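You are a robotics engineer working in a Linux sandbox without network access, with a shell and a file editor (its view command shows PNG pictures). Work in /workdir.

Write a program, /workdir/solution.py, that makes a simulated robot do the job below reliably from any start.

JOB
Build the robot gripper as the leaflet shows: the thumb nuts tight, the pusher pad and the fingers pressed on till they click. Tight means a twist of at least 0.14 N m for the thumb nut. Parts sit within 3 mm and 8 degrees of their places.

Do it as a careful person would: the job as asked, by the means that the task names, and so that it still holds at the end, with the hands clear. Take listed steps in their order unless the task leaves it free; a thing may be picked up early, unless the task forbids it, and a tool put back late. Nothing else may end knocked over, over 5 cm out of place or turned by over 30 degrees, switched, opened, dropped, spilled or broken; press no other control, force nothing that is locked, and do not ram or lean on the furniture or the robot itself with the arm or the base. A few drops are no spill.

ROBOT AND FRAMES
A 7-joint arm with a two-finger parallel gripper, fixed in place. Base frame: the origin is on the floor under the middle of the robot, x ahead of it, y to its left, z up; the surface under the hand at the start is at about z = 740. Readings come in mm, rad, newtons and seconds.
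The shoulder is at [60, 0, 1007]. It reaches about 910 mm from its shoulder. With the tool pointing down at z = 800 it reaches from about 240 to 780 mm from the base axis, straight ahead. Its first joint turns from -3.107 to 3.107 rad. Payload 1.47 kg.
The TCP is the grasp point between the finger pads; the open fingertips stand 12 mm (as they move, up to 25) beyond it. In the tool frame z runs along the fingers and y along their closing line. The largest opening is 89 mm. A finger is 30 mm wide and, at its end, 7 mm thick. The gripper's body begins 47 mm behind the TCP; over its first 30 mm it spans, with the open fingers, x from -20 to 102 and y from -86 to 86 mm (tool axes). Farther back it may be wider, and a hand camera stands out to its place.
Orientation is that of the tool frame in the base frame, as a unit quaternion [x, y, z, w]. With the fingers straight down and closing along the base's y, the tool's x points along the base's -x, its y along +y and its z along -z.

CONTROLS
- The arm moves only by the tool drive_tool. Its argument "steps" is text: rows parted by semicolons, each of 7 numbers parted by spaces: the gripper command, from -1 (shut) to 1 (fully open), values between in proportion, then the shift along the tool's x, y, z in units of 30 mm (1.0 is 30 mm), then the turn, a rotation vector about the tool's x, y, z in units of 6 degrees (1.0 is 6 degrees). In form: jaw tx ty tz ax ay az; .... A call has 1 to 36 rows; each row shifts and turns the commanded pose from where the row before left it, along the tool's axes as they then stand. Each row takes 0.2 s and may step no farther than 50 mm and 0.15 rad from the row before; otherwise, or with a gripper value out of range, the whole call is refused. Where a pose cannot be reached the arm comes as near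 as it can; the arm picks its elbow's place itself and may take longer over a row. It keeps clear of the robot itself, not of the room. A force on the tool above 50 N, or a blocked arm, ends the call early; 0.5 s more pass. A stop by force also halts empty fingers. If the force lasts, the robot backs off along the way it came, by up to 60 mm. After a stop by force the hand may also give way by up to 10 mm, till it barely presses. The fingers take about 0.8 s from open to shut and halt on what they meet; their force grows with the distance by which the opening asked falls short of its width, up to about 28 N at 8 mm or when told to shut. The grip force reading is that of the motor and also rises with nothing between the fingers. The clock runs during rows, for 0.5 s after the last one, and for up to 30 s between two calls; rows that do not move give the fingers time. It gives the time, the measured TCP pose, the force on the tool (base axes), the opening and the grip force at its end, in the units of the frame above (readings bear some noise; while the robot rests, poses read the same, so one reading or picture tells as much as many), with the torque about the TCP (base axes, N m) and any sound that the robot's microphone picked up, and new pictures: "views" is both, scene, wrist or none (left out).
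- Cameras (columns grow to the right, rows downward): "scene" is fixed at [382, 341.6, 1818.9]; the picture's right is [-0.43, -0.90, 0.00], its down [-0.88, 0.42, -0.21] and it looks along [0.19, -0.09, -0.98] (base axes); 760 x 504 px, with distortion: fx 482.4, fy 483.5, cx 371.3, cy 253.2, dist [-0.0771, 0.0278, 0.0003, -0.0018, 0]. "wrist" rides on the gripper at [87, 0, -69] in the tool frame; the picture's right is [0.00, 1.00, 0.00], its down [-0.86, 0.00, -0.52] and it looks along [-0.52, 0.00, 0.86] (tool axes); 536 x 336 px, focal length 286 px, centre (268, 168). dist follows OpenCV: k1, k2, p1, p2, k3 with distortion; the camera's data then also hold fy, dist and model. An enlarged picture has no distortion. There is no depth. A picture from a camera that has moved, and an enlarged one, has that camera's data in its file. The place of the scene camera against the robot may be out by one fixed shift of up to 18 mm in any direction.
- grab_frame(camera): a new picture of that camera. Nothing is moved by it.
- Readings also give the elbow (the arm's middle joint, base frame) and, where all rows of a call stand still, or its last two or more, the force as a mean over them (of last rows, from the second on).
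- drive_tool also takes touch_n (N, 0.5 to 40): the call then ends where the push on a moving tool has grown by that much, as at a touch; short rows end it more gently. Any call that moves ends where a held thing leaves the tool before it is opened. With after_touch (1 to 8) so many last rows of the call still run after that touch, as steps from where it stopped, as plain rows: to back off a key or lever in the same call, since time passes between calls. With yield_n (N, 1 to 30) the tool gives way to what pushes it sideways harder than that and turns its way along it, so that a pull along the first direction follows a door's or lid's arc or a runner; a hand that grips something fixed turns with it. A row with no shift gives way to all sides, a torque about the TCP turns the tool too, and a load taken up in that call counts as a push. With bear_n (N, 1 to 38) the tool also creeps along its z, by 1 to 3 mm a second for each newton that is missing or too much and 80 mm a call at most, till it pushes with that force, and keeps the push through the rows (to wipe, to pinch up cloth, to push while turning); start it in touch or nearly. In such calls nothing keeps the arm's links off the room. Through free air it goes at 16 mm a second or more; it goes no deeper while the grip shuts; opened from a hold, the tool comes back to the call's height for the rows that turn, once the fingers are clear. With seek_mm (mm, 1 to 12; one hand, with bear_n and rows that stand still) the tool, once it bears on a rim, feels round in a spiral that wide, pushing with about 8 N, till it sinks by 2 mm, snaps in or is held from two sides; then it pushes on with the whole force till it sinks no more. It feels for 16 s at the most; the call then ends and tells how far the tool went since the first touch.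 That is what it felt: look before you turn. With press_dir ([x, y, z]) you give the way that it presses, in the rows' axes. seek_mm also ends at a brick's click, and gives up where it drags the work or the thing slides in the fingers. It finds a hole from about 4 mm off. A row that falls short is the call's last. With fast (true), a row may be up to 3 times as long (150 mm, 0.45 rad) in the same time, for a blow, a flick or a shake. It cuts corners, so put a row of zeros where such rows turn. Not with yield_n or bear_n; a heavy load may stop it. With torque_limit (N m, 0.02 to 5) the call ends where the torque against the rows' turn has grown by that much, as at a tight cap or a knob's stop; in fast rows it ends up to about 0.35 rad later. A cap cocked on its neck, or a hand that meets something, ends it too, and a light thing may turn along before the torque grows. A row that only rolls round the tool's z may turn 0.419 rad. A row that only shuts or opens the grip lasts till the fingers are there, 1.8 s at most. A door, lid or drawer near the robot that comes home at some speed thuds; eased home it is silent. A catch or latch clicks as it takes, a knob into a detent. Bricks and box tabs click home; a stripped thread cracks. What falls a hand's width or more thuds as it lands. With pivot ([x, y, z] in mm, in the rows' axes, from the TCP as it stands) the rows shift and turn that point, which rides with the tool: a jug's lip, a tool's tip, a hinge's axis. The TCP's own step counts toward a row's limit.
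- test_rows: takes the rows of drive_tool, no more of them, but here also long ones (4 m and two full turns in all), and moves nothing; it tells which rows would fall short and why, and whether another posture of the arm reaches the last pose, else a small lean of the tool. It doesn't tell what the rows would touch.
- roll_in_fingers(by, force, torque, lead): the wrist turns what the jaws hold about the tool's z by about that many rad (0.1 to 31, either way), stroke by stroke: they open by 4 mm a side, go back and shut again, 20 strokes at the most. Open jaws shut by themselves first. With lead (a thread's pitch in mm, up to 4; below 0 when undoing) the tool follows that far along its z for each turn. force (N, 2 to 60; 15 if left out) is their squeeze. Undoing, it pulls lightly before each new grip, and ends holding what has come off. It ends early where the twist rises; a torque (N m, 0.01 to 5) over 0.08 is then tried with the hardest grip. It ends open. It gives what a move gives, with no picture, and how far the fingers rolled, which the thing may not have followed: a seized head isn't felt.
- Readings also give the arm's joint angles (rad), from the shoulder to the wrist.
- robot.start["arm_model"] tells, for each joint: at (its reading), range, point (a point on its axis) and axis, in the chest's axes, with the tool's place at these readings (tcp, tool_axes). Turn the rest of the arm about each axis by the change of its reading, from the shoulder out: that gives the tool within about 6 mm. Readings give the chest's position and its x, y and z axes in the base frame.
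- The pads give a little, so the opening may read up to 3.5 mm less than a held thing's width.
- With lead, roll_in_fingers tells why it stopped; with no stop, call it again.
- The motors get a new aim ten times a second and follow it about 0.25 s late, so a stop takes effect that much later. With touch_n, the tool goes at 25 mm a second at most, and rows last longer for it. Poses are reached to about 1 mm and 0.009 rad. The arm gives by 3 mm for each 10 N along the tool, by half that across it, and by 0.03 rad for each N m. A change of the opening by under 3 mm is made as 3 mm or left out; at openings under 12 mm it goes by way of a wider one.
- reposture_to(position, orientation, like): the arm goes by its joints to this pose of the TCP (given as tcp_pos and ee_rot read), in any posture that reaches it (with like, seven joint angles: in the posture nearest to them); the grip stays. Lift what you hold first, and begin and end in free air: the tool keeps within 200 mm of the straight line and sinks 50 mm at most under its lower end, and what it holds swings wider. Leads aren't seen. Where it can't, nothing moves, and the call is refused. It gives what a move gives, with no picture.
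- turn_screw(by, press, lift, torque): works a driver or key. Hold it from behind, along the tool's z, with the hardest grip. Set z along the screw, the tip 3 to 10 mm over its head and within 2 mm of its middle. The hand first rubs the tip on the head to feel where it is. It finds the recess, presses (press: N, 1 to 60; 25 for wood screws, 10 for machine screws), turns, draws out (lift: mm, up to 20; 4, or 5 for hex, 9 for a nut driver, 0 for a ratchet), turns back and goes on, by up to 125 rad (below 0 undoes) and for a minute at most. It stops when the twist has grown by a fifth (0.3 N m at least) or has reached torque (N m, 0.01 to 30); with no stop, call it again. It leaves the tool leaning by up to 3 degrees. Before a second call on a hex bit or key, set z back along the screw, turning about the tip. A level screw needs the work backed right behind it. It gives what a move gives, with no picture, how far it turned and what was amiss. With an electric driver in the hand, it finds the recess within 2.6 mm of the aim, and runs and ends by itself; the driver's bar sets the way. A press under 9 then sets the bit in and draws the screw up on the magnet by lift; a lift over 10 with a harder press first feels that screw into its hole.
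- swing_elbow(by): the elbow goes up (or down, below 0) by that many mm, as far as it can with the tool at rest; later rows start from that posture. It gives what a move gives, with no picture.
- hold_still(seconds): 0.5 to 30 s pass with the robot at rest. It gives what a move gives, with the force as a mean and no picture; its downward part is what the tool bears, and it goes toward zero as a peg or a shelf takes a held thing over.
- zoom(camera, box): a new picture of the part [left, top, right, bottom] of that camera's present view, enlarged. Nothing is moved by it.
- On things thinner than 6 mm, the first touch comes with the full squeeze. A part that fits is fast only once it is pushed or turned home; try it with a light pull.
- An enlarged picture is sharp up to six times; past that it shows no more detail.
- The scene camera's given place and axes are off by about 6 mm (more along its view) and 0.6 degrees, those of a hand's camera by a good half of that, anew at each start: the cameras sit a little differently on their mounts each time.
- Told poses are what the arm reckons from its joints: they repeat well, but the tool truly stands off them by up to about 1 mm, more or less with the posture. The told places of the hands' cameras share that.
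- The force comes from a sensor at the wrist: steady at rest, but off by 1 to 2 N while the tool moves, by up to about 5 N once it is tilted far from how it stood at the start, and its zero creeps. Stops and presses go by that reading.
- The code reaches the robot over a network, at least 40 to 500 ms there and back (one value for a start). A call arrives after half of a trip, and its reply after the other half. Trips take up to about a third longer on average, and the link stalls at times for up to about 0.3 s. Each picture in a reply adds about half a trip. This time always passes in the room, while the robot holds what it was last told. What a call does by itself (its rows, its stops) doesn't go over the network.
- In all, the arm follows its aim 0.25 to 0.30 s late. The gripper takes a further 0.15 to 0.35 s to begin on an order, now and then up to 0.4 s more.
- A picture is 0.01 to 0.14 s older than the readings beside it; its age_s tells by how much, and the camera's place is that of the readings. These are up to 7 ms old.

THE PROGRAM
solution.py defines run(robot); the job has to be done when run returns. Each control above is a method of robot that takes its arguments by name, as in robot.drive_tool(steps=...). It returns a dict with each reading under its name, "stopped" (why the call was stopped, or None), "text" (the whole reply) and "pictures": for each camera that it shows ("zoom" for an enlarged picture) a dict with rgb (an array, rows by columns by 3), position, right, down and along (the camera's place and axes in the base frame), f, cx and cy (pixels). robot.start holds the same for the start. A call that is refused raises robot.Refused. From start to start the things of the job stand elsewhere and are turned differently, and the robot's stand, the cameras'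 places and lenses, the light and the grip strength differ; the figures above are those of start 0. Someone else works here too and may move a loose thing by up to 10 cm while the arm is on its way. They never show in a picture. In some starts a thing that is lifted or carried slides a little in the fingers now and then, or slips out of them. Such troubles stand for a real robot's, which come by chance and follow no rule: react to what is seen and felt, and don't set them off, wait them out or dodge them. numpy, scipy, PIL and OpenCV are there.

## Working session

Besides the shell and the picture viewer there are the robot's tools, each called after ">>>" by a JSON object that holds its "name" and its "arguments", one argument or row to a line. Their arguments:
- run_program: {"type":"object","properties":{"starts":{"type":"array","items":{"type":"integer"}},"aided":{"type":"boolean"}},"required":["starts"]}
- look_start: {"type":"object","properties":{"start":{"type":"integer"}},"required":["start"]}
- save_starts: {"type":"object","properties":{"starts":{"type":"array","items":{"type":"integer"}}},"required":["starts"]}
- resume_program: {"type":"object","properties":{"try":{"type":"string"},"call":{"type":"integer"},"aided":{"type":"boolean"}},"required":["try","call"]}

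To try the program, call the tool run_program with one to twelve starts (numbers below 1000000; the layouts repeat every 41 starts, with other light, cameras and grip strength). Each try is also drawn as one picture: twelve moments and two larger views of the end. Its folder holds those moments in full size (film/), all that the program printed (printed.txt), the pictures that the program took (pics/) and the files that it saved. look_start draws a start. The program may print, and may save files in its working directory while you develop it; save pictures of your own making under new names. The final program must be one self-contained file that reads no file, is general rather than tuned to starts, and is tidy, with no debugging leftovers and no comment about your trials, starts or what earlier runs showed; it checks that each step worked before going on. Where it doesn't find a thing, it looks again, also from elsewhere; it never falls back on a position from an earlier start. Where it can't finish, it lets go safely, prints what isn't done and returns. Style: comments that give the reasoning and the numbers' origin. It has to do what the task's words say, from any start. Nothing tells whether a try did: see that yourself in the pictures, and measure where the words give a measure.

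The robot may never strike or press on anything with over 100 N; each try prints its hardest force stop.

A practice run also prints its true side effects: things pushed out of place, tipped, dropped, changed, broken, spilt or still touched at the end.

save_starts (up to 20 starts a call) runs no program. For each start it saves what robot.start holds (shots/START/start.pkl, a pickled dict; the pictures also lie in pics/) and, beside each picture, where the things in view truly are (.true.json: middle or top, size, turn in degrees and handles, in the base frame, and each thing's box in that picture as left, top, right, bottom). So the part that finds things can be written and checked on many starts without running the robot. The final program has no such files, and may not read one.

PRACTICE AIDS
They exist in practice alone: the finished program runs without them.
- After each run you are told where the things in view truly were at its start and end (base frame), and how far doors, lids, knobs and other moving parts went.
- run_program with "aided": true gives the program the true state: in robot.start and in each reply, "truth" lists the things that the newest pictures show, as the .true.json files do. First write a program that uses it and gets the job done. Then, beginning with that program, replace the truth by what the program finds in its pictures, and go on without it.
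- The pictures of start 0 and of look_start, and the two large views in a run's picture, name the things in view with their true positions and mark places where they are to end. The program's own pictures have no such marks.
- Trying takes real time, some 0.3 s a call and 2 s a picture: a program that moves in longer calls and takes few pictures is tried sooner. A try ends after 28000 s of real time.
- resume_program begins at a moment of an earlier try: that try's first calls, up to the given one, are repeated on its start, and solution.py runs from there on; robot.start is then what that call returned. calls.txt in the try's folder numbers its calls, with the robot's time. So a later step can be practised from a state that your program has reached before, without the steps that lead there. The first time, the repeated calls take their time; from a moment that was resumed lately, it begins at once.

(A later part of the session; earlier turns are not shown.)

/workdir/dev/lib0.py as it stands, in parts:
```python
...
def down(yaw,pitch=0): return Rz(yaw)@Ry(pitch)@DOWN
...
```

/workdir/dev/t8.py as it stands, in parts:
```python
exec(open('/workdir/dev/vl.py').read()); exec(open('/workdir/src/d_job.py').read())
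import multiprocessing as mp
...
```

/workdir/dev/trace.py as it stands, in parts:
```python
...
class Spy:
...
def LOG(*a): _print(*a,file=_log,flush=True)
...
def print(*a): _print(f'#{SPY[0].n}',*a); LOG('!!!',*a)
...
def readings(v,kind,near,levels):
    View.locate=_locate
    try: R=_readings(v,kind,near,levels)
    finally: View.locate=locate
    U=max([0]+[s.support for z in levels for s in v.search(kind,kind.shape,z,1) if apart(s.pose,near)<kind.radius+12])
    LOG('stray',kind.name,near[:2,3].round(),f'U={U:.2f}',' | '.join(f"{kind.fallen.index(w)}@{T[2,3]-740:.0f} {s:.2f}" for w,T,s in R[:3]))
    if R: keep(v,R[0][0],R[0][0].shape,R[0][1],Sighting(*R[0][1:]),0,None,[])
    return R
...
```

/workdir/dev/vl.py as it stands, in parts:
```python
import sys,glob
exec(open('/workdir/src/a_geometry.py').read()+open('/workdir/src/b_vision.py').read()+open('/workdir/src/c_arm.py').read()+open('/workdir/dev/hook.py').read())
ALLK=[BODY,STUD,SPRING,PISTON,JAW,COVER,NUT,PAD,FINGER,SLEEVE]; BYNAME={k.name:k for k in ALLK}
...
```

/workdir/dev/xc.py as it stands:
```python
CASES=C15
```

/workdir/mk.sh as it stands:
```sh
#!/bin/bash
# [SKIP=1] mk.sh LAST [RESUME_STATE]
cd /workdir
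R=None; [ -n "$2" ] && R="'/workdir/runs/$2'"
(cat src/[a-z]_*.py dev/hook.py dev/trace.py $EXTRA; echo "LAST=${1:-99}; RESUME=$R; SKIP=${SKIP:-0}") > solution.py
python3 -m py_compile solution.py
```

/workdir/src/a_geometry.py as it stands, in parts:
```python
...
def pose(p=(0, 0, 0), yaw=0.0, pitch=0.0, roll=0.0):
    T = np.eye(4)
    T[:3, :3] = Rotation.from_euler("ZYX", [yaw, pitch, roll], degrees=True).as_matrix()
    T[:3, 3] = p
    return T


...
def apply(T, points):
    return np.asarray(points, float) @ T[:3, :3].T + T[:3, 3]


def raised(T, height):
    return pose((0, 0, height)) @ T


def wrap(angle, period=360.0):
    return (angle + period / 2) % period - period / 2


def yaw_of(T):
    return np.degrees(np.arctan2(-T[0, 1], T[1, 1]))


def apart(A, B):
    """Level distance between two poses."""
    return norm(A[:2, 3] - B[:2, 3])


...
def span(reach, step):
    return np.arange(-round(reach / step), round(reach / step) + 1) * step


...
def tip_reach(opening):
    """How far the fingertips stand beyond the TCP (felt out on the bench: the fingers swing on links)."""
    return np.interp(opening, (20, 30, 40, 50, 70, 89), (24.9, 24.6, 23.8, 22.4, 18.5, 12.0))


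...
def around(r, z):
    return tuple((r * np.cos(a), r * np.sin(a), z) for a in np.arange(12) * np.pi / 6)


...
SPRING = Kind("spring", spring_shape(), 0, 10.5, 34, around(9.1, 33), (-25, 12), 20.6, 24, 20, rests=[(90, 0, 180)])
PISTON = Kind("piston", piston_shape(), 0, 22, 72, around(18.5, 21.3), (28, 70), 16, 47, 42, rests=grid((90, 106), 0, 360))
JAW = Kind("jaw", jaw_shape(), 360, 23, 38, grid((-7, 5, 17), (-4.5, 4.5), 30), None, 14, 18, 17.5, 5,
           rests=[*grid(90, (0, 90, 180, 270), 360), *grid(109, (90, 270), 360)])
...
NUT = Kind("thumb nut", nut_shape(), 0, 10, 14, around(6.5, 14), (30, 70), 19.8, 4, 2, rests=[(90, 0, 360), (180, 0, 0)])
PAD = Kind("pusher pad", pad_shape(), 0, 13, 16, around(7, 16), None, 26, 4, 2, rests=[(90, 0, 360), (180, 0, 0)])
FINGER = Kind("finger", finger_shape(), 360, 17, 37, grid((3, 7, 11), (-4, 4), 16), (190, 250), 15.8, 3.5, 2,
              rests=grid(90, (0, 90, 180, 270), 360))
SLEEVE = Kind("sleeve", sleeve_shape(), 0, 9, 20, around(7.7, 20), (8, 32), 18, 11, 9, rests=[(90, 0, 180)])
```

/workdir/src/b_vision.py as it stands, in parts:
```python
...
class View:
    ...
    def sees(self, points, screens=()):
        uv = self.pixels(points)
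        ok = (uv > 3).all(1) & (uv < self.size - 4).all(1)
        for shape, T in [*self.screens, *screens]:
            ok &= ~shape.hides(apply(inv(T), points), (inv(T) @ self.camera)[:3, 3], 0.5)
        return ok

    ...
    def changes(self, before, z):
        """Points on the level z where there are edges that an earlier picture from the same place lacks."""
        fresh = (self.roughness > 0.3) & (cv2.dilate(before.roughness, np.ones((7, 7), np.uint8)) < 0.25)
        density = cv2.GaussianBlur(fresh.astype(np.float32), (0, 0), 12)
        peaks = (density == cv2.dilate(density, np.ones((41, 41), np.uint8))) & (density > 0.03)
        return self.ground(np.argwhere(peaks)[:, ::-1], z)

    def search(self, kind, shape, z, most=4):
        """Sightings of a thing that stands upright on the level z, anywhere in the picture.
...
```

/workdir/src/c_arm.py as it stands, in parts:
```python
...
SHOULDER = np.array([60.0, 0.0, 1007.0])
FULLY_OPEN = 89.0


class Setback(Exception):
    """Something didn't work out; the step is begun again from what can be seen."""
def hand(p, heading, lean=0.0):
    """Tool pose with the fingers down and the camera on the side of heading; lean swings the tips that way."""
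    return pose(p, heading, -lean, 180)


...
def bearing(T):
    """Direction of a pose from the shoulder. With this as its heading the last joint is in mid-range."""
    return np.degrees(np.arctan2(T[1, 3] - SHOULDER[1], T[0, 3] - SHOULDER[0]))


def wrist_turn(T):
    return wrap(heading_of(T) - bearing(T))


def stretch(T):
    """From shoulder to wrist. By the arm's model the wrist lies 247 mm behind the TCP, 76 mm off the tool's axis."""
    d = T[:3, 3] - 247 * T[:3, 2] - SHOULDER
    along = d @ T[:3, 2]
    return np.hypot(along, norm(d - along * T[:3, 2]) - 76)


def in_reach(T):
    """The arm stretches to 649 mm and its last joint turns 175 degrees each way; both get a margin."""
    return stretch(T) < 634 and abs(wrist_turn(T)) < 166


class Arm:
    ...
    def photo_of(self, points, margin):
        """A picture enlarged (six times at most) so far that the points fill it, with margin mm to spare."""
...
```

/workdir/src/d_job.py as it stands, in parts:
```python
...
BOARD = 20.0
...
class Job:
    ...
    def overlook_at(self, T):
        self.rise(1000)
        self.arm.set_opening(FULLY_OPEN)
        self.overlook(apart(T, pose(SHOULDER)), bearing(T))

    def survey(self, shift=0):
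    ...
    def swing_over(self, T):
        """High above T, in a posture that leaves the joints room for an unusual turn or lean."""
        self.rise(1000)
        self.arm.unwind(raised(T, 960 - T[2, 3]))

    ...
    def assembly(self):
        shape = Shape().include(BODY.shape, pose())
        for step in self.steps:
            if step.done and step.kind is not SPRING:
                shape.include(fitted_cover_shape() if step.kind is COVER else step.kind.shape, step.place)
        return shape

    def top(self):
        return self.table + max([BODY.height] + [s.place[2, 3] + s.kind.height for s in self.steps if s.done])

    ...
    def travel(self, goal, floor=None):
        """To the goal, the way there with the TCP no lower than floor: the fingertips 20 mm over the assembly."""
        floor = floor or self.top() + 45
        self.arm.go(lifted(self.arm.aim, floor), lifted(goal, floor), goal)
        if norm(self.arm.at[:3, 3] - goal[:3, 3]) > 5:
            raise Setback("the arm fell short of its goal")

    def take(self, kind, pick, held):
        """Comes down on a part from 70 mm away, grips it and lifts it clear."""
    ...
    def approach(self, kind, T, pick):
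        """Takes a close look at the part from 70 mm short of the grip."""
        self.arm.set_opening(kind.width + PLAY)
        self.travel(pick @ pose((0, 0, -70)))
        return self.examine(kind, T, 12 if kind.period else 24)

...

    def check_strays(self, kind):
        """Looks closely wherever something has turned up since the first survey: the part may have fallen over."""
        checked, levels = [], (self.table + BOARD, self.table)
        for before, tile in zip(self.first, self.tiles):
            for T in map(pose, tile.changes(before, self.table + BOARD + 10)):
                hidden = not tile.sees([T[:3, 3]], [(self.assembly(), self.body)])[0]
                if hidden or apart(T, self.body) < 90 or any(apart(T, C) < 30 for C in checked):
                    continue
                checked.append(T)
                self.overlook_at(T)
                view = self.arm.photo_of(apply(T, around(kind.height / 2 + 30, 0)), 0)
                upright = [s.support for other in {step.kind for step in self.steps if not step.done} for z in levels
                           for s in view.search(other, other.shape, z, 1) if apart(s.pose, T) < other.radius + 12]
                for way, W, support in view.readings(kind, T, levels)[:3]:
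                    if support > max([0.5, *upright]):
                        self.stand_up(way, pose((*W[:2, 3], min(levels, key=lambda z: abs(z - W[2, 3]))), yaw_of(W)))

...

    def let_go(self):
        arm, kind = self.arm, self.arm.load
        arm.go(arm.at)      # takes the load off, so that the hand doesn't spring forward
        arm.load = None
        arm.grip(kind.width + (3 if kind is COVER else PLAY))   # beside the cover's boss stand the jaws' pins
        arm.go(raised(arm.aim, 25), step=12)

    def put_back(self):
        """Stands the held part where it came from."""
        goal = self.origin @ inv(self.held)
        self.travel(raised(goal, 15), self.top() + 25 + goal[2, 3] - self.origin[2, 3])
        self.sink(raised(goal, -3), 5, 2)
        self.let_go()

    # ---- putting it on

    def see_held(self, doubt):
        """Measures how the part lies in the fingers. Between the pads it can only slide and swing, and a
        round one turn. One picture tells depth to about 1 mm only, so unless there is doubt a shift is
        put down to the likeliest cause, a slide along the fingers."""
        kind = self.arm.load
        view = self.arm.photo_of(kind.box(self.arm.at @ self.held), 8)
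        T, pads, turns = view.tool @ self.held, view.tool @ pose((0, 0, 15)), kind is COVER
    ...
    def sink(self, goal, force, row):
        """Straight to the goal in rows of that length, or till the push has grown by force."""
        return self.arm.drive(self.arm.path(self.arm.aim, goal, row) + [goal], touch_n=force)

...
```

```bash
cd /workdir && cat dev/trace.py dev/hook.py dev/x4.py dev/xc.py dev/x3.py; echo ----; ls runs/025_start15; wc -l runs/025_start15/trace.txt; cut -c1-170 runs/025_start15/trace.txt | grep -n -i -E "stop|force|Setback|refus|CASE" | head -60
```

```text
# ---- dev tracing
import os
class Spy:
    def __init__(s,r,n0=0): s.r=r; s.start=r.start; s.Refused=r.Refused; s.n=n0; s.last=r.start; s.truth=r.start.get('truth')
    def __getattr__(s,name):
        f=getattr(s.r,name)
        def g(**k):
            s.n+=1
            o=f(**k)
            if o.get('truth'): s.truth=o['truth']; pickle.dump(o['truth'],open(f'truth{s.n:03d}.pkl','wb'))
            if 'tcp_pos' in o:
                opt={a:b for a,b in k.items() if a not in('steps','position','orientation','like')}
                snd=[l for l in o['text'].split('\n') if 'sound' in l.lower() or 'hear' in l.lower() or 'click' in l.lower()]
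                LOG(f"  #{s.n} {name[:5]} {k['steps'].count(';')+1 if 'steps' in k else ''} {opt or ''} t={o['clock']:.0f} p={np.array(o['tcp_pos'])} F={np.array(o['ft_force'])} w={o['gripper_width']} {(o['stopped'] or '').replace('the force on the tool changed by as much as was asked','TOUCH').split('; the commanded')[0]} {snd or ''}")
                if opt and set(opt)-{'touch_n'}: LOG('     TEXT',o['text'].split('chest axes')[-1].replace('\n',' | ')[90:600])
            return o
        return g
_log=open('trace.txt','w')
def LOG(*a): _print(*a,file=_log,flush=True)
_print=print
def print(*a): _print(f'#{SPY[0].n}',*a); LOG('!!!',*a)
T0=time.time(); _n=[0]; SPY=[None]
def plain(sh): return dict(vars(sh),solids=[tuple(x) for x in sh.solids])
def keep(self,kind,shape,T,s,reach,sigma,screens):
    _n[0]+=1
    LOG(f"  v{_n[0]:03d} {kind.name} sup={s.support:.2f} at={s.pose[:3,3]} yaw={yaw_of(s.pose):.1f} d={twist(inv(T)@s.pose)} px/mm={self.scale(T):.1f}")
    im=draw(self,[(shape,s.pose,screens)]); cv2.putText(im,f'{_n[0]} {kind.name} {s.support:.2f}',(4,16),0,.55,(255,255,0),2)
    cv2.imwrite(f'v{_n[0]:03d}.jpg',im[...,::-1])
    pickle.dump(dict(rgb=self.rgb,f=self.f,centre=self.centre,camera=self.camera,told=self.told,tool=getattr(self,'tool',None),kind=kind.name,T=T,pose=s.pose,reach=reach,sigma=sigma,shape=plain(shape),screens=[(plain(a),b) for a,b in [*self.screens,*screens]]),open(f'v{_n[0]:03d}.pkl','wb'))
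_locate=View.locate
def locate(self,kind,shape,T,reach,sigma,screens=()):
    s=_locate(self,kind,shape,T,reach,sigma,screens); keep(self,kind,shape,T,s,reach,sigma,screens)
    return s
View.locate=locate
ALLK=[BODY,SPRING,PISTON,JAW,COVER,NUT,PAD,FINGER,SLEEVE]
def tile_dict(t): return dict(rgb=t.rgb,f=t.f,cx=t.centre[0]+.5,cy=t.centre[1]+.5,right=t.told[:3,0],down=t.told[:3,1],along=t.told[:3,2],position=t.told[:3,3])
SIMPLE=(int,float,bool,type(None),np.ndarray,np.floating)
def dump(job,i,name=None):
    a=job.arm
    st=dict(i=i,n=SPY[0].n,arm={k:v for k,v in vars(a).items() if k in('jaw','aim','correction','picture','mounts','clicked')},
      job={k:v for k,v in vars(job).items() if isinstance(v,SIMPLE) or k=='emptied'},
      tiles=[tile_dict(t) for t in job.tiles],known=[tile_dict(t) for t in job.first],done=[s.done for s in job.steps])
    pickle.dump(st,open(name or f'state{i:02d}.pkl','wb'))
_init=Job.__init__
def init(job,robot):
    if not RESUME: return _init(job,robot)
    st=pickle.load(open(RESUME,'rb'))
    robot.start=dict(robot.start); robot.start['pictures']={'wrist':st['arm']['picture']}; robot.n=st['n']
    _init(job,robot); vars(job.arm).update(st['arm']); vars(job).update(st['job'])
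    job.tiles=[View(t,job.arm.correction) for t in st['tiles']]
    job.first=[View(t,job.arm.correction) for t in st.get('known',[])]
    for s,p in zip(job.steps,st['done']):
        s.done=p
        if p and SKIP and s.kind is NUT: s.seat=raised(s.seat,6)
Job.__init__=init
_complete=Job.complete
def complete(job,s):
    i=job.steps.index(s)
    if s.done or i>LAST: return
    dump(job,i); LOG(f'=== step {i} {s.kind.name} at call {SPY[0].n} real {int(time.time()-T0)}')
    _complete(job,s)
    if SKIP and s.kind is NUT: s.seat=raised(s.seat,6)
Job.complete=complete
_attempt=Job.attempt
def attempt(job,s,again):
    if again:
        dump(job,job.steps.index(s),f'retry{SPY[0].n:03d}.pkl'); LOG(f'=== retry at call {SPY[0].n}')
    if SKIP and s.kind is NUT:
        try: return _attempt(job,s,again)
        except Skip: return
    return _attempt(job,s,again)
Job.attempt=attempt
class Skip(Exception): pass
_tighten=Job.tighten
def tighten(job,T):
    if SKIP: raise Skip()
    return _tighten(job,T)
Job.tighten=tighten
_see_held=Job.see_held
def see_held(job,doubt):
    h=job.held; k=job.arm.load; _see_held(job,doubt); v=LASTV[0]; T=v.tool@job.held
    keep(v,k,k.shape,v.tool@h,Sighting(T,v.support(k.shape,T)),0,None,[]); LOG('  held moved',job.held[:3,3]-h[:3,3],twist(job.held@inv(h))[3:])
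LASTV=[None]; _photo=Arm.photo
def photo(a,box): LASTV[0]=_photo(a,box); return LASTV[0]
Arm.photo=photo
Job.see_held=see_held
_plan=Job.plan
def plan(job,step,T,view=None):
    p=_plan(job,step,T,view)
    if view and p: LOG(f'  plan wrist={wrist_turn(p[0]):.0f} lean={np.degrees(np.arccos(min(1,-p[0][2,2]))):.0f} clutter={view.clutter(step.kind,T,p[0]):.2f}')
    return p
Job.plan=plan
_cal=Job.calibrate
def cal(job,b):
    sup=View.support; out=[]
    def spy(v,*a): out.append(sup(v,*a)); return out[-1]
    View.support=spy
    try: _cal(job,b)
    finally: View.support=sup; LOG('cal',twist(job.arm.correction),job.table,np.array(out[-4:]))
Job.calibrate=cal
_readings=View.readings
def readings(v,kind,near,levels):
    View.locate=_locate
    try: R=_readings(v,kind,near,levels)
    finally: View.locate=locate
    U=max([0]+[s.support for z in levels for s in v.search(kind,kind.shape,z,1) if apart(s.pose,near)<kind.radius+12])
    LOG('stray',kind.name,near[:2,3].round(),f'U={U:.2f}',' | '.join(f"{kind.fallen.index(w)}@{T[2,3]-740:.0f} {s:.2f}" for w,T,s in R[:3]))
    if R: keep(v,R[0][0],R[0][0].shape,R[0][1],Sighting(*R[0][1:]),0,None,[])
    return R
View.readings=readings
_run=run
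def run(robot):
    SPY[0]=Spy(robot); _run(SPY[0]); LOG('END real',int(time.time()-T0))


# ---- dev hooks
import pickle, time
np.set_printoptions(precision=2,suppress=True,linewidth=200)
def draw(view,items,scale=1):
    im=cv2.resize(view.rgb,None,fx=scale,fy=scale,interpolation=cv2.INTER_CUBIC)
    for k,it in enumerate(items):
        P,u,n=view.edges(*it)
        for p in u: cv2.circle(im,tuple(np.round(((p+.5)*scale-.5)*16).astype(int)),16,[(255,0,255),(0,255,0),(0,255,255)][k%3],-1,cv2.LINE_AA,4)
    return im
def save(ims,path,cols=2):
    h=max(i.shape[0] for i in ims);w=max(i.shape[1] for i in ims); m=np.zeros((h*((len(ims)+cols-1)//cols),w*cols,3),np.uint8)
    for k,i in enumerate(ims): m[k//cols*h:k//cols*h+i.shape[0],k%cols*w:k%cols*w+i.shape[1]]=i
    cv2.imwrite(path,m[...,::-1])
KINDS={'gripper body':BODY,'red spring':SPRING,'piston':PISTON,'base jaw':JAW,'gripper cover':COVER,'thumb nut':NUT,'pusher pad':PAD,'gripper finger':FINGER,'grip sleeve':SLEEVE}

def run(robot):
    SPY[0]=Spy(robot); job=Job(SPY[0]); arm=job.arm
    su=Job.stand_up
    def stand_up(job,k,T):
        LOG('STAND',k.name,T[:3,3],round(yaw_of(T))); su(job,k,T)
    Job.stand_up=stand_up
    ch=View.changes
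    for kind,at in CASES:
        View.changes=lambda v,b,z: [p for p in ch(v,b,z) if norm(p[:2]-at)<35]
        try: job.check_strays(kind)
        except Setback as e:
            print(e)
            if arm.load: job.put_back()
    job.survey()
    for k,t in enumerate(job.tiles): cv2.imwrite(f'tile{k:02d}.jpg',t.rgb[...,::-1])
C15=[(JAW,(374,406)),(JAW,(350,320)),(PISTON,(415,308)),(NUT,(551,-153)),(NUT,(472,-101)),(SLEEVE,(419,-136)),(SLEEVE,(452,-182)),(FINGER,(378,-237)),(FINGER,(430,-303)),(SPRING,(502,273))]
C13=[(JAW,(442,353)),(JAW,(421,263)),(PAD,(466,320)),(NUT,(520,-147)),(NUT,(513,-236)),(SLEEVE,(418,-199)),(FINGER,(347,-187)),(FINGER,(376,-251)),(FINGER,(356,-343))]
CASES=C15

# experiment: lay the parts on their sides
def lay(job,step,rng,cross,twice=False):
    arm=job.arm; kind=step.kind
    T=next(job.candidates(kind)); job.emptied.append(T)
    w=kind.width if not cross else 29.7
    if kind is PISTON: w=43.5
    yaw=(yaw_of(T)+90*cross+180*rng.integers(2)) if kind.period else bearing(T)
    if abs(wrap(yaw-bearing(T)))>150: yaw+=180
    pick=hand(apply(T,(kind.middle,0,(4 if kind is not JAW else 18)+tip_reach(w)+(12 if kind is SPRING else 0))),yaw)
    if not in_reach(pick): LOG('unreach',kind.name); return
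    arm.set_opening(w+12); job.travel(raised(pick,60)); arm.go(pick,step=10,touch_n=5); arm.grip(0); arm.go(raised(pick,70))
    h=bearing(T)+rng.uniform(-70,70)
    put=hand(T[:3,3]+(0,0,38+(8 if kind in(JAW,PISTON) else 0)),h,68)
    put=pose(apply(pose(yaw=h),(-24,0,0)))@put
    arm.go(raised(put,70)); arm.go(put,step=6,touch_n=4); arm.grip(w+12); arm.go(raised(arm.aim,90)); arm.unwind(hand(T[:3,3]+(-60,0,200),bearing(T),20))
def run(robot):
    SPY[0]=Spy(robot); job=Job(SPY[0]); arm=job.arm
    rng=np.random.default_rng(int(abs(robot.start['tcp_pos'][0]*1000+robot.start['tcp_pos'][1]*77)))
    job.find_body()
    for i,cross in ((1,0),(0,0),(2,0),(3,1),(9,0),(6,0),(7,0),(10,0),(11,1),(12,1),(13,0),(14,0)):
        try: lay(job,job.steps[i],rng,cross)
        except (Setback,Missing,StopIteration) as e: print(e); arm.load=None
    job.survey()
    for k,t in enumerate(job.tiles): cv2.imwrite(f'tile{k:02d}.jpg',t.rgb[...,::-1])
    dump(job,0,'laid.pkl'); print('laid')
----
calls.txt
film
film.png
pics
printed.txt
solution.py
trace.txt
v001.jpg
v001.pkl
v002.jpg
v002.pkl
v003.jpg
v003.pkl
v004.jpg
v004.pkl
v005.jpg
v005.pkl
v006.jpg
v006.pkl
v007.jpg
v007.pkl
v008.jpg
v008.pkl
v009.jpg
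v009.pkl
v010.jpg
v010.pkl
v011.jpg
v011.pkl
v012.jpg
v012.pkl
v013.jpg
v013.pkl
v014.jpg
v014.pkl
v015.jpg
v015.pkl
v016.jpg
v016.pkl
v017.jpg
v017.pkl
v018.jpg
v018.pkl
v019.jpg
v019.pkl
v020.jpg
v020.pkl
v021.jpg
v021.pkl
144 runs/025_start15/trace.txt
15:  #178 drive 36 {'touch_n': 4} t=536 p=[349.6 419.  785.9] F=[ 1.5  0.2 -0.6] w=40.0 stopped in row 36: TOUCH 
35:  #194 drive 36 {'touch_n': 4} t=589 p=[388.7 328.3 813.5] F=[ 1.  -0.2 -3.6] w=43.2 stopped in row 27: TOUCH 
37:!!! the robot refused a move (it found no way there; nothing moved)
40:  #199 drive 11 {'touch_n': 5} t=606 p=[433.4 301.6 788.8] F=[ 0.9 -0.4 -3.8] w=43.2 stopped in row 11: TOUCH 
59:  #215 drive 36 {'touch_n': 4} t=654 p=[ 555.2 -126.4  786. ] F=[-0.5 -1.2 -0.5] w=18.4 stopped in row 36: TOUCH 
79:  #231 drive 36 {'touch_n': 4} t=698 p=[488.4 -82.3 786.5] F=[-1.6 -1.5 -0.3] w=18.4 stopped in row 36: TOUCH 
98:  #247 drive 36 {'touch_n': 4} t=747 p=[ 413.6 -164.3  788.1] F=[-0.8 -1.6 -0.4] w=16.4 stopped in row 36: TOUCH 
121:  #265 drive 36 {'touch_n': 4} t=803 p=[ 381.2 -231.8  786.1] F=[-1.3 -1.4 -1. ] w=30.1 stopped in row 36: TOUCH 
140:  #280 drive 5  t=845 p=[ 410.8 -326.2  955. ] F=[ 1.5 -0.6 -1.3] w=30.1 stopped in row 2: the arm was blocked 
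141:  #281 drive 36 {'touch_n': 4} t=846 p=[ 412.1 -327.1  951.6] F=[ 1.1 -0.7 -1.6] w=30.1 stopped in row 4: the arm was blocked 
142:  #282 drive 4  t=848 p=[ 412.1 -327.5  973.5] F=[ 1.4 -0.3 -1.7] w=30.1 stopped in row 3: the force on the tool passed its limit at 50 N (the readings are from after the
143:!!! the robot refused a move (it found no way there; nothing moved)
144:  #284 drive 26  t=851 p=[ 408.6 -308.7  964.1] F=[ 1.4 -0.6 -1.8] w=30.1 stopped in row 4: the arm was blocked 
```

```bash
cd /workdir && sed -n '1,45p;124,144p' runs/025_start15/trace.txt | cut -c1-200; tail -8 runs/025_start15/calls.txt | cut -c1-260
```

```text
  #167 drive 24  t=488 p=[ 339.7  384.6 1064.5] F=[ 0.7 -0.6 -1.4] w=88.7  
stray jaw [372. 431.] U=0.24 1@18 0.72 | 1@-0 0.71 | 0@-1 0.66
  v001 fallen jaw sup=0.72 at=[372.51 406.   758.3 ] yaw=-142.6 d=[ 0.  0.  0.  0. -0.  0.] px/mm=3.3
STAND fallen jaw [372.51 406.   759.58] -143
  #169 repos   t=505 p=[371.6 405.8 959.4] F=[ 0.3 -0.8 -1.5] w=88.7  
  #170 drive 7  t=508 p=[352.2 390.3 854.7] F=[ 0.5 -0.3 -1.3] w=48.8  
  v002 fallen jaw sup=0.77 at=[373.43 405.91 759.58] yaw=-142.3 d=[-0.67  0.63  0.    0.    0.    0.37] px/mm=4.1
  v003 fallen jaw sup=0.23 at=[378.86 410.73 759.58] yaw=38.9 d=[ 7.92 -0.1   0.    0.    0.    1.56] px/mm=4.1
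  #172 drive 10 {'touch_n': 5} t=513 p=[372.5 406.  789.9] F=[ 0.3 -0.5 -1.3] w=48.8  
  #173 drive 1  t=515 p=[372.2 405.9 789.2] F=[ 0.  -0.9 -1.4] w=40.0  
  #174 drive 4  t=517 p=[372.5 404.9 819.7] F=[ 0.8 -0.5 -2.7] w=40.0  
  #175 drive 8  t=519 p=[320.5 365.  999.9] F=[ 0.3 -0.5 -2.8] w=40.0  
  #176 repos   t=526 p=[348.8 419.  960.2] F=[ 1.6 -0.1 -2.6] w=40.0  
  #177 drive 5  t=528 p=[348.3 418.7 886.4] F=[ 1.4 -0.3 -2. ] w=40.0  
  #178 drive 36 {'touch_n': 4} t=536 p=[349.6 419.  785.9] F=[ 1.5  0.2 -0.6] w=40.0 stopped in row 36: TOUCH 
  #179 drive 3  t=538 p=[349.6 419.  785.9] F=[ 1.8  0.2 -0.7] w=40.0  
  #180 drive 1  t=540 p=[349.6 419.  785.9] F=[ 1.7  0.1 -0.8] w=48.8  
  #181 drive 5  t=542 p=[349.6 419.  810.5] F=[ 1.3 -0.2 -0.6] w=48.8  
!!! a fallen jaw had to be stood up
  #182 drive 8  t=544 p=[ 349.6  418.3 1000.4] F=[ 1.4  0.2 -0.8] w=48.8  
  #183 drive 17  t=549 p=[ 354.1  272.2 1064.4] F=[ 0.7 -0.3 -1.3] w=88.7  
stray piston [397. 312.] U=0.00 1@19 0.54 | 0@19 0.35 | 1@-0 0.34
  v004 fallen piston sup=0.54 at=[415.15 307.77 758.86] yaw=161.8 d=[0. 0. 0. 0. 0. 0.] px/mm=2.5
STAND fallen piston [415.15 307.77 759.58] 162
  #185 repos   t=561 p=[433.6 301.7 959.6] F=[ 0.5  0.1 -0.9] w=88.7  
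  #186 drive 7  t=564 p=[411.  308.8 854.9] F=[ 0.3 -0.7 -0.9] w=52.7  
  v005 fallen piston sup=0.63 at=[414.54 307.4  759.58] yaw=161.5 d=[ 0.46  0.54  0.    0.    0.   -0.27] px/mm=2.5
  v006 fallen piston sup=0.29 at=[424.47 306.19 759.58] yaw=-14.5 d=[9.35 1.41 0.   0.   0.   3.67] px/mm=2.5
  #188 drive 10 {'touch_n': 5} t=569 p=[433.4 300.9 789. ] F=[ 0.6 -0.5 -0.7] w=52.7  
  #189 drive 1  t=571 p=[433.5 301.  789.3] F=[ 0.5 -0.4 -0.7] w=43.2  
  #190 drive 4  t=573 p=[433.4 301.1 818.7] F=[ 0.7 -0.4 -3.6] w=43.2  
  #191 drive 8  t=576 p=[371.3 321.8 999.9] F=[ 0.6 -0.2 -4. ] w=43.2  
  #192 repos   t=581 p=[389.2 328.1 959.9] F=[ 1.  -0.3 -3.5] w=43.2  
  #193 drive 5  t=583 p=[388.2 329.  885.9] F=[ 1.3 -0.2 -4.1] w=43.2  
  #194 drive 36 {'touch_n': 4} t=589 p=[388.7 328.3 813.5] F=[ 1.  -0.2 -3.6] w=43.2 stopped in row 27: TOUCH 
  #195 drive 8  t=592 p=[388.  328.4 999.9] F=[ 1.4  0.1 -3.8] w=43.2  
!!! the robot refused a move (it found no way there; nothing moved)
  #197 drive 36  t=600 p=[407.5 310.2 882.3] F=[ 0.7 -0.3 -4.2] w=43.2  
  #198 drive 7  t=603 p=[433.5 300.3 805. ] F=[ 0.4 -0.2 -4.1] w=43.2  
  #199 drive 11 {'touch_n': 5} t=606 p=[433.4 301.6 788.8] F=[ 0.9 -0.4 -3.8] w=43.2 stopped in row 11: TOUCH 
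  #200 drive 3  t=608 p=[433.5 301.7 789. ] F=[ 0.7 -0.6 -3.9] w=43.2  
  #201 drive 1  t=609 p=[433.6 301.7 789.1] F=[ 1.  -0.5 -1.2] w=52.7  
  #202 drive 5  t=611 p=[433.  301.3 814.1] F=[ 0.6 -0.4 -1.3] w=52.7  
  #203 drive 8  t=614 p=[368.1 324.  999.4] F=[ 0.7 -0.7 -1.3] w=52.7  
  #204 drive 32  t=621 p=[ 491.8 -130.3 1064.8] F=[ 0.7 -0.8 -1.2] w=88.7  
  #268 drive 5  t=808 p=[ 380.8 -231.7  811.2] F=[-1.1 -1.8 -1.5] w=39.6  
!!! a fallen finger had to be stood up
  #269 drive 8  t=810 p=[ 380.9 -231.8  999.8] F=[-1.3 -1.8 -1.2] w=39.6  
  #270 drive 23  t=816 p=[ 377.1 -258.9 1065.4] F=[ 0.8 -1.1 -0.9] w=88.7  
stray finger [ 422. -296.] U=0.37 3@19 0.71 | 2@-0 0.60 | 3@-0 0.51
  v019 fallen finger sup=0.71 at=[ 432.61 -307.93  759.02] yaw=109.9 d=[-0.  0.  0.  0.  0. -0.] px/mm=3.4
STAND fallen finger [ 432.61 -307.93  759.58] 110
  #272 repos   t=827 p=[ 432.8 -306.3  960.3] F=[ 0.5 -0.9 -0.6] w=88.7  
  #273 drive 7  t=830 p=[ 422.4 -283.5  855.3] F=[ 0.3 -0.4 -0.7] w=39.2  
  v020 fallen finger sup=0.90 at=[ 431.61 -308.97  759.58] yaw=110.7 d=[-0.64  1.3   0.    0.    0.    0.78] px/mm=4.8
  v021 fallen finger sup=0.37 at=[ 436.81 -312.13  759.58] yaw=-68.2 d=[5.38 2.51 0.   0.   0.   1.88] px/mm=4.8
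  #275 drive 10 {'touch_n': 5} t=835 p=[ 430.9 -307.5  789.6] F=[ 0.6 -1.  -0.7] w=39.2  
  #276 drive 1  t=836 p=[ 431.  -307.5  789.7] F=[ 0.7 -0.9 -0.6] w=30.1  
  #277 drive 5  t=838 p=[ 430.9 -307.2  819.9] F=[ 0.5 -1.  -1.3] w=30.1  
  #278 drive 8  t=841 p=[ 407.8 -245.4 1000.5] F=[ 0.6 -1.2 -0.8] w=30.1  
  #279 repos   t=844 p=[ 412.  -324.9  961.1] F=[-0.6 -2.3 -0.9] w=30.1  
  #280 drive 5  t=845 p=[ 410.8 -326.2  955. ] F=[ 1.5 -0.6 -1.3] w=30.1 stopped in row 2: the arm was blocked 
  #281 drive 36 {'touch_n': 4} t=846 p=[ 412.1 -327.1  951.6] F=[ 1.1 -0.7 -1.6] w=30.1 stopped in row 4: the arm was blocked 
  #282 drive 4  t=848 p=[ 412.1 -327.5  973.5] F=[ 1.4 -0.3 -1.7] w=30.1 stopped in row 3: the force on the tool passed its limit at 50 N (the readings are from after the stop) 
!!! the robot refused a move (it found no way there; nothing moved)
  #284 drive 26  t=851 p=[ 408.6 -308.7  964.1] F=[ 1.4 -0.6 -1.8] w=30.1 stopped in row 4: the arm was blocked 
273 836.3 s drive_tool
274 838.3 s drive_tool
275 840.8 s drive_tool
276 843.5 s reposture_to
277 844.7 s drive_tool
278 846.5 s drive_tool
279 847.9 s drive_tool
280 850.8 s drive_tool
```

View /workdir/runs/025_start15/film.png

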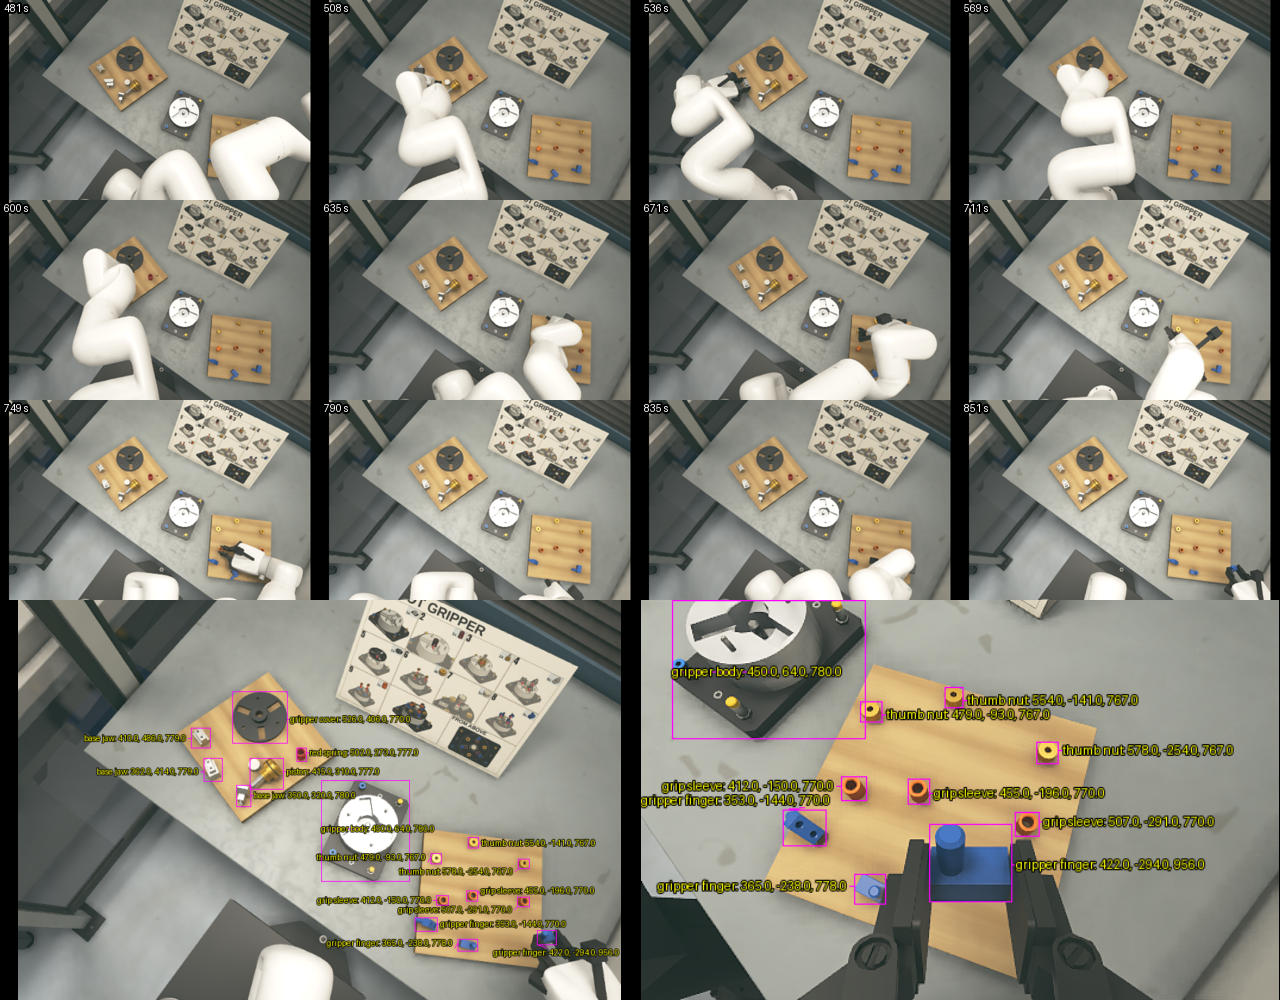

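```bash
cd /workdir && ls runs/025_start15/film runs/025_start15/pics | head -40; cat runs/025_start15/printed.txt | tail -20; cat dev/kin0.py
```

```text
runs/025_start15/film:
00_481s.png
01_508s.png
02_536s.png
03_569s.png
04_600s.png
05_635s.png
06_671s.png
07_711s.png
08_749s.png
09_790s.png
10_835s.png
11_851s.png

runs/025_start15/pics:
204_zoom.json
204_zoom.png
206_zoom.json
206_zoom.png
210_zoom.json
210_zoom.png
224_zoom.json
224_zoom.png
227_zoom.json
227_zoom.png
247_zoom.json
247_zoom.png
250_zoom.json
250_zoom.png
264_zoom.json
264_zoom.png
268_zoom.json
268_zoom.png
282_zoom.json
282_zoom.png
285_zoom.json
285_zoom.png
299_zoom.json
299_zoom.png
301_zoom.json
  File "solution.py", line 666, in call
    raise Setback(f"the robot refused a move ({refusal})") from refusal
<run_path>.Setback: the robot refused a move (it found no way there; nothing moved)

During handling of the above exception, another exception occurred:

Traceback (most recent call last):
  File "solution.py", line 1405, in run
    if arm.load: job.put_back()
                 ~~~~~~~~~~~~^^
  File "solution.py", line 1093, in put_back
    self.travel(raised(goal, 15), self.top() + 25 + goal[2, 3] - self.origin[2, 3])
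    ~~~~~~~~~~~^^^^^^^^^^^^^^^^^^^^^^^^^^^^^^^^^^^^^^^^^^^^^^^^^^^^^^^^^^^^^^^^^^^^
  File "solution.py", line 999, in travel
    raise Setback("the arm fell short of its goal")
<run_path>.Setback: the arm fell short of its goal
class Kin:
    def __init__(s,start):
        m=start['arm_model']; s.at=np.array(m['at']); s.pt=np.array(m['point'])+start['chest position']; s.ax=np.array(m['axis']); s.ax/=np.linalg.norm(s.ax,axis=1)[:,None]
        s.rng=np.array(m['range']); s.tcp=np.array(m['tcp'])+start['chest position']; s.R0=np.array(m['tool_axes']).T
    def fk(s,q):
        R=np.eye(3);t=np.zeros(3);P=[];A=[]
        for i in range(7):
            P.append(R@s.pt[i]+t);A.append(R@s.ax[i])
            Ri=Rot.from_rotvec(s.ax[i]*(q[i]-s.at[i])).as_matrix()
            t=t+R@(s.pt[i]-Ri@s.pt[i]);R=R@Ri
        p=R@s.tcp+t;P=np.array(P);A=np.array(A)
        return p,R@s.R0,np.vstack([np.cross(A,p-P).T,A.T*200]),P
    def ik(s,p,R,q0):
        q=np.array(q0,float)
        for it in range(100):
            pp,RR,J,_=s.fk(q); e=np.r_[p-pp,200*Rot.from_matrix(R@RR.T).as_rotvec()]
            if np.linalg.norm(e)<.05: break
            d=J.T@np.linalg.solve(J@J.T+100*np.eye(6),e); q=np.clip(q+d/max(1,np.abs(d).max()/.3),s.rng[:,0],s.rng[:,1])
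        return q,np.linalg.norm(e)
```

View /workdir/start0/pics/000_scene.png

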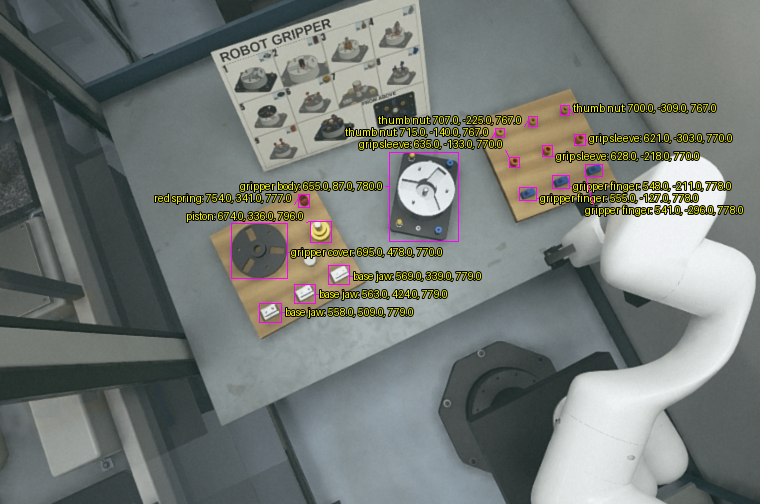

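View /workdir/runs/025_start15/film/11_851s.png

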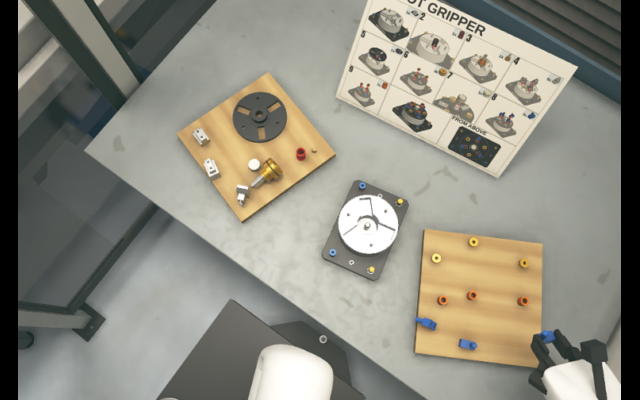

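```bash
cd /workdir && ls shots | tr '\n' ' '; python3 - <<'E'
import json,glob
for f in sorted(glob.glob('runs/025_start15/pics/*.json'))[-2:]:
    print(f,open(f).read()[:400])
E
python3 - <<'E'
import pickle,glob,json,numpy as np
rows=[]
for d in sorted(glob.glob('/workdir/shots/*'),key=lambda s:int(s.split('/')[-1])):
    n=int(d.split('/')[-1])
    if n>19: continue
    fs=glob.glob(d+'/**/*scene*.true.json',recursive=True)
    if not fs: continue
    t=json.load(open(fs[0]))
    if n==0: print(str(t)[:500])
E
```

```text
0 1 10 11 12 13 14 15 16 17 18 19 2 3 4 5 6 7 8 9 runs/025_start15/pics/318_zoom.json {"position": [421.7, -295.8, 1161.1], "right": [-0.6332, -0.7739, -0.0022], "down": [-0.7595, 0.6209, 0.1938], "along": [-0.1486, 0.1243, -0.9811], "f": 1343.8, "cx": 255.8, "cy": 432.2, "age_s": 0.052}
runs/025_start15/pics/321_zoom.json {"position": [385.8, -185.2, 891.6], "right": [0.9385, 0.3452, 0.0021], "down": [0.2142, -0.5872, 0.7806], "along": [0.2707, -0.7321, -0.6251], "f": 919.5, "cx": 248.4, "cy": 240.7, "age_s": 0.051}
{'time_s': 0.0, 'things': [{'name': 'gripper body', 'centre': [655.0, 87.0, 780.0], 'size': [192.0, 132.0, 81.0], 'yaw': -36.0, 'tilt': 0, 'foot_top_z': [740.0, 821.0], 'box': [389, 152, 458, 241]}, {'name': 'red spring', 'centre': [754.0, 341.0, 777.0], 'size': [21.0, 21.0, 34.0], 'yaw': -86.0, 'tilt': 0, 'foot_top_z': [760.0, 794.0], 'box': [298, 194, 309, 207]}, {'name': 'piston', 'centre': [674.0, 336.0, 796.0], 'size': [44.0, 44.0, 72.0], 'yaw': -86.0, 'tilt': 0, 'foot_top_z': [760.0, 832.0
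```

```bash
cd /workdir && cp -r src src_v025 && python3 - <<'E'
import re
p='src/d_job.py'; s=open(p).read()
old=s[s.index("    def check_strays(self, kind):"):s.index("    def let_go(self):")]
new='''    def strays(self):
        """Where the last part was taken from, and where something has turned up since the first survey."""
        places = [] if self.origin is None else [pose(self.origin[:3, 3])]
        for before, tile in zip(self.first, self.tiles):
            for T in map(pose, tile.changes(before, self.table + BOARD + 10)):
                in_view = tile.sees([T[:3, 3]], [(self.assembly(), self.body)])[0]
                if in_view and apart(T, self.body) > 90 and all(apart(T, P) > 30 for P in places):
                    places.append(T)
        return places

    def check_strays(self, kind):
        """Looks closely at each stray: a part that slipped may have fallen over."""
        levels = (self.table + BOARD, self.table)
        for T in self.strays():
            self.overlook_at(T)
            view = self.arm.photo_of(apply(T, around(kind.height / 2 + 30, 0)), 0)
            upright = [s.support for other in {step.kind for step in self.steps if not step.done} for z in levels
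                       for s in view.search(other, other.shape, z, 1) if apart(s.pose, T) < other.radius + 12]
            for way, W, support in view.readings(kind, T, levels)[:3]:
                if support > max([0.5, *upright]):
                    self.stand_up(way, pose((*W[:2, 3], min(levels, key=lambda z: abs(z - W[2, 3]))), yaw_of(W)))

    def stand_up(self, kind, T):
        """If a fallen part lies at T, tips it up by 75 degrees there; from that it settles the rest of the way."""
        tip, tipped = tip_reach(kind.width), pose(pitch=-75)
        # The hand leans as far forward as it can to take the part, so that it needn't lie flat to set it down.
        # The part's underside comes 3 mm inside the fingers' rear edge, so that both reach the ground together.
        turns = sorted((pose(yaw=yaw) for yaw in np.arange(0, 360, kind.period or 45)),
                       key=lambda turn: abs(wrist_turn(T @ turn)))
        grips = [hand((kind.shape.points[:, 0].min() + 12, 0, 2 + 15 * np.sin(np.radians(lean))), 0, -lean)
                 @ pose((0, 0, -tip)) for lean in (20, 10, 0)]
        ways = [(T @ turn, grip) for grip in grips for turn in turns if in_reach(T @ turn @ grip)]
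        if not ways:
            return
        T, grip = ways[0]
        self.swing_over(T @ grip)
        T, support = self.approach(kind, T, T @ grip)[1]
        if support < 0.5 or abs(wrap(yaw_of(T) - yaw_of(ways[0][0]))) > 90:
            return
        self.take(kind, T @ grip, inv(grip))
        lowest = apply(tipped, [*kind.shape.points, apply(grip, (-15, 0, tip))])[:, 2].min()
        puts = [pose(T[:3, 3] - (0, 0, lowest), bearing(T) + yaw) @ tipped @ grip for yaw in span(100, 20)]
        # Laid so flat, the wrist trails 200 mm behind the part. The room isn't known, so it has to stay
        # on the body's side, over ground that the arm has already crossed.
        def outwards(T):
            return abs(bearing(T) - bearing(self.body))

        puts = [put for put in puts if in_reach(put) and outwards(put @ pose((0, 0, -WRIST))) < outwards(T) + 10]
        for put in sorted(puts, key=lambda put: abs(stretch(put) - 480)):
            if self.arm.load:
                with suppress(Setback):
                    self.swing_over(put)
                    self.sink(raised(put, 100), 10, 10)
                    self.sink(raised(put, -3), 4, 3)
                    if self.arm.at[2, 3] < put[2, 3] + 4:       # else the hand has met something this way round
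                        self.let_go()
        raise Setback(f"a {kind.name} had to be stood up")

'''
s=s.replace(old,new)
old=s[s.index("    def put_back(self):"):s.index("    # ---- putting it on")]
new='''    def put_back(self):
        """Stands the held part where it came from or, if the arm doesn't get there, on what is under it."""
        goal = self.origin @ inv(self.held)
        with suppress(Setback):
            self.travel(raised(goal, 15), self.top() + 25 + goal[2, 3] - self.origin[2, 3])
        if self.arm.load:
            self.sink(raised(self.arm.aim, goal[2, 3] - BOARD - 3 - self.arm.aim[2, 3]), 5, 2)
            self.let_go()

'''
s=s.replace(old,new)
open(p,'w').write(s)
p='src/c_arm.py'; s=open(p).read()
s=s.replace('FULLY_OPEN = 89.0\n','FULLY_OPEN = 89.0\nWRIST = 247.0\n').replace('247 * T[:3, 2]','WRIST * T[:3, 2]')
open(p,'w').write(s)
E
cat > dev/x4.py <<'E'

def run(robot):
    SPY[0]=Spy(robot); job=Job(SPY[0]); arm=job.arm
    su=Job.stand_up
    def stand_up(job,k,T):
        LOG('STAND',k.name,T[:3,3],round(yaw_of(T))); su(job,k,T)
    Job.stand_up=stand_up
    for kind,at in CASES:
        Job.strays=lambda job: [pose((*at,770))]
        try: job.check_strays(kind)
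        except Setback as e:
            print(e)
            if arm.load: job.put_back()
    job.survey()
    for k,t in enumerate(job.tiles): cv2.imwrite(f'tile{k:02d}.jpg',t.rgb[...,::-1])
C15=[(JAW,(350,320)),(PISTON,(415,308)),(FINGER,(430,-303)),(FINGER,(353,-144)),(SPRING,(502,273))]
C13=[(JAW,(442,353)),(JAW,(421,263)),(PAD,(466,320)),(NUT,(520,-147)),(NUT,(513,-236)),(SLEEVE,(418,-199)),(FINGER,(347,-187)),(FINGER,(376,-251)),(FINGER,(356,-343))]
E
echo "CASES=C15" > dev/xc.py; EXTRA="dev/x4.py dev/xc.py" ./mk.sh 99 022_start15/laid.pkl
```

```text
(no output)
```

>>> {"name": "resume_program", "arguments": {
  "try": "022_start15",
  "call": 164
}}

```text
start 15: the program ran to its end; ended at 737 s after 87 calls; force stops 0; side effects: none; picture: runs/026_start15/film.png
truly, at the start (base frame, mm): gripper body middle [450.0, 64.0, 780.0], turned -169.0 degrees; red spring middle [531.0, 258.0, 777.0], turned -108.0 degrees; piston middle [455.0, 282.0, 796.0], turned -108.0 degrees; base jaw middle [410.0, 486.0, 779.0], turned -108.0 degrees; grip sleeve middle [428.0, -140.0, 770.0], turned -62.0 degrees; base jaw middle [384.0, 405.0, 779.0], turned -108.0 degrees; grip sleeve middle [467.0, -216.0, 770.0], turned -62.0 degrees; base jaw middle [358.0, 323.0, 779.0], turned -108.0 degrees; grip sleeve middle [507.0, -291.0, 770.0], turned -62.0 degrees; gripper cover middle [526.0, 406.0, 770.0], turned -108.0 degrees; gripper finger middle [357.0, -177.0, 778.0], turned -62.0 degrees; thumb nut middle [499.0, -103.0, 767.0], turned -62.0 degrees; gripper finger middle [396.0, -253.0, 778.0], turned -62.0 degrees; thumb nut middle [538.0, -179.0, 767.0], turned -62.0 degrees; gripper finger middle [436.0, -328.0, 778.0], turned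 -62.0 degrees; thumb nut middle [578.0, -254.0, 767.0], turned -62.0 degrees
truly, at the end (base frame, mm): gripper body middle [450.0, 64.0, 780.0], turned -169.0 degrees; red spring middle [502.0, 273.0, 777.0], turned -47.0 degrees; piston middle [445.0, 285.0, 796.0], turned -163.0 degrees; base jaw middle [410.0, 486.0, 779.0], turned -108.0 degrees; grip sleeve middle [411.0, -138.0, 768.0], turned 83.0 degrees; base jaw middle [374.0, 406.0, 772.0], turned -52.0 degrees; grip sleeve middle [455.0, -196.0, 770.0], turned -105.0 degrees; base jaw middle [364.0, 303.0, 779.0], turned 128.0 degrees; grip sleeve middle [507.0, -291.0, 770.0], turned -62.0 degrees; gripper cover middle [526.0, 406.0, 770.0], turned -108.0 degrees; gripper finger middle [353.0, -144.0, 770.0], turned -79.0 degrees; thumb nut middle [472.0, -101.0, 769.0], turned -33.0 degrees; gripper finger middle [355.0, -241.0, 768.0], turned 77.0 degrees; thumb nut middle [551.0, -153.0, 769.0], turned 90.0 degrees; gripper finger middle [441.0, -303.0, 778.0], turned 131.0 degrees; thumb nut middle [578.0, -254.0, 767.0], turned -62.0 degrees
#185 a fallen jaw had to be stood up
#201 a fallen piston had to be stood up
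#217 a fallen finger had to be stood up
```

```bash
cd /workdir && grep -E "stray|STAND|stopped|!!!" runs/026_start15/trace.txt | cut -c1-170; echo "CASES=C13" > dev/xc.py; EXTRA="dev/x4.py dev/xc.py" ./mk.sh 99 022_start13/laid.pkl
```

```text
stray jaw [350. 320.] U=0.00 0@19 0.78 | 0@-0 0.65 | 2@-0 0.51
STAND fallen jaw [350.45 320.42 759.58] -158
  #178 drive 36 {'touch_n': 4} t=530 p=[374.2 305.1 794.8] F=[-2.2 -1.3 -2.2] w=23.9 stopped in row 34: TOUCH 
  #182 drive 36 {'touch_n': 4} t=546 p=[367.1 298.5 789.3] F=[-2.  -1.5 -1. ] w=23.9 stopped in row 35: TOUCH 
!!! a fallen jaw had to be stood up
stray piston [415. 308.] U=0.00 1@18 0.58 | 1@-0 0.29 | 0@-0 0.25
STAND fallen piston [417.87 309.   759.58] 155
  #198 drive 36 {'touch_n': 4} t=599 p=[442.6 287.3 786. ] F=[-1.5 -1.  -4.6] w=42.8 stopped in row 36: TOUCH 
!!! a fallen piston had to be stood up
stray finger [ 430. -303.] U=0.43 3@19 0.71 | 2@20 0.64 | 1@19 0.52
STAND fallen finger [ 432.32 -308.35  759.58] 110
  #214 drive 36 {'touch_n': 4} t=656 p=[ 453.7 -291.9  786.1] F=[-1.5 -1.1 -0.4] w=30.1 stopped in row 36: TOUCH 
!!! a fallen finger had to be stood up
stray finger [ 353. -144.] U=0.30 0@-0 0.55 | 0@-0 0.54 | 3@20 0.48
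STAND fallen finger [ 354.74 -145.68  739.58] 101
STAND fallen finger [ 354.76 -145.68  739.58] 101
stray spring [502. 273.] U=0.69 0@-0 0.25
```

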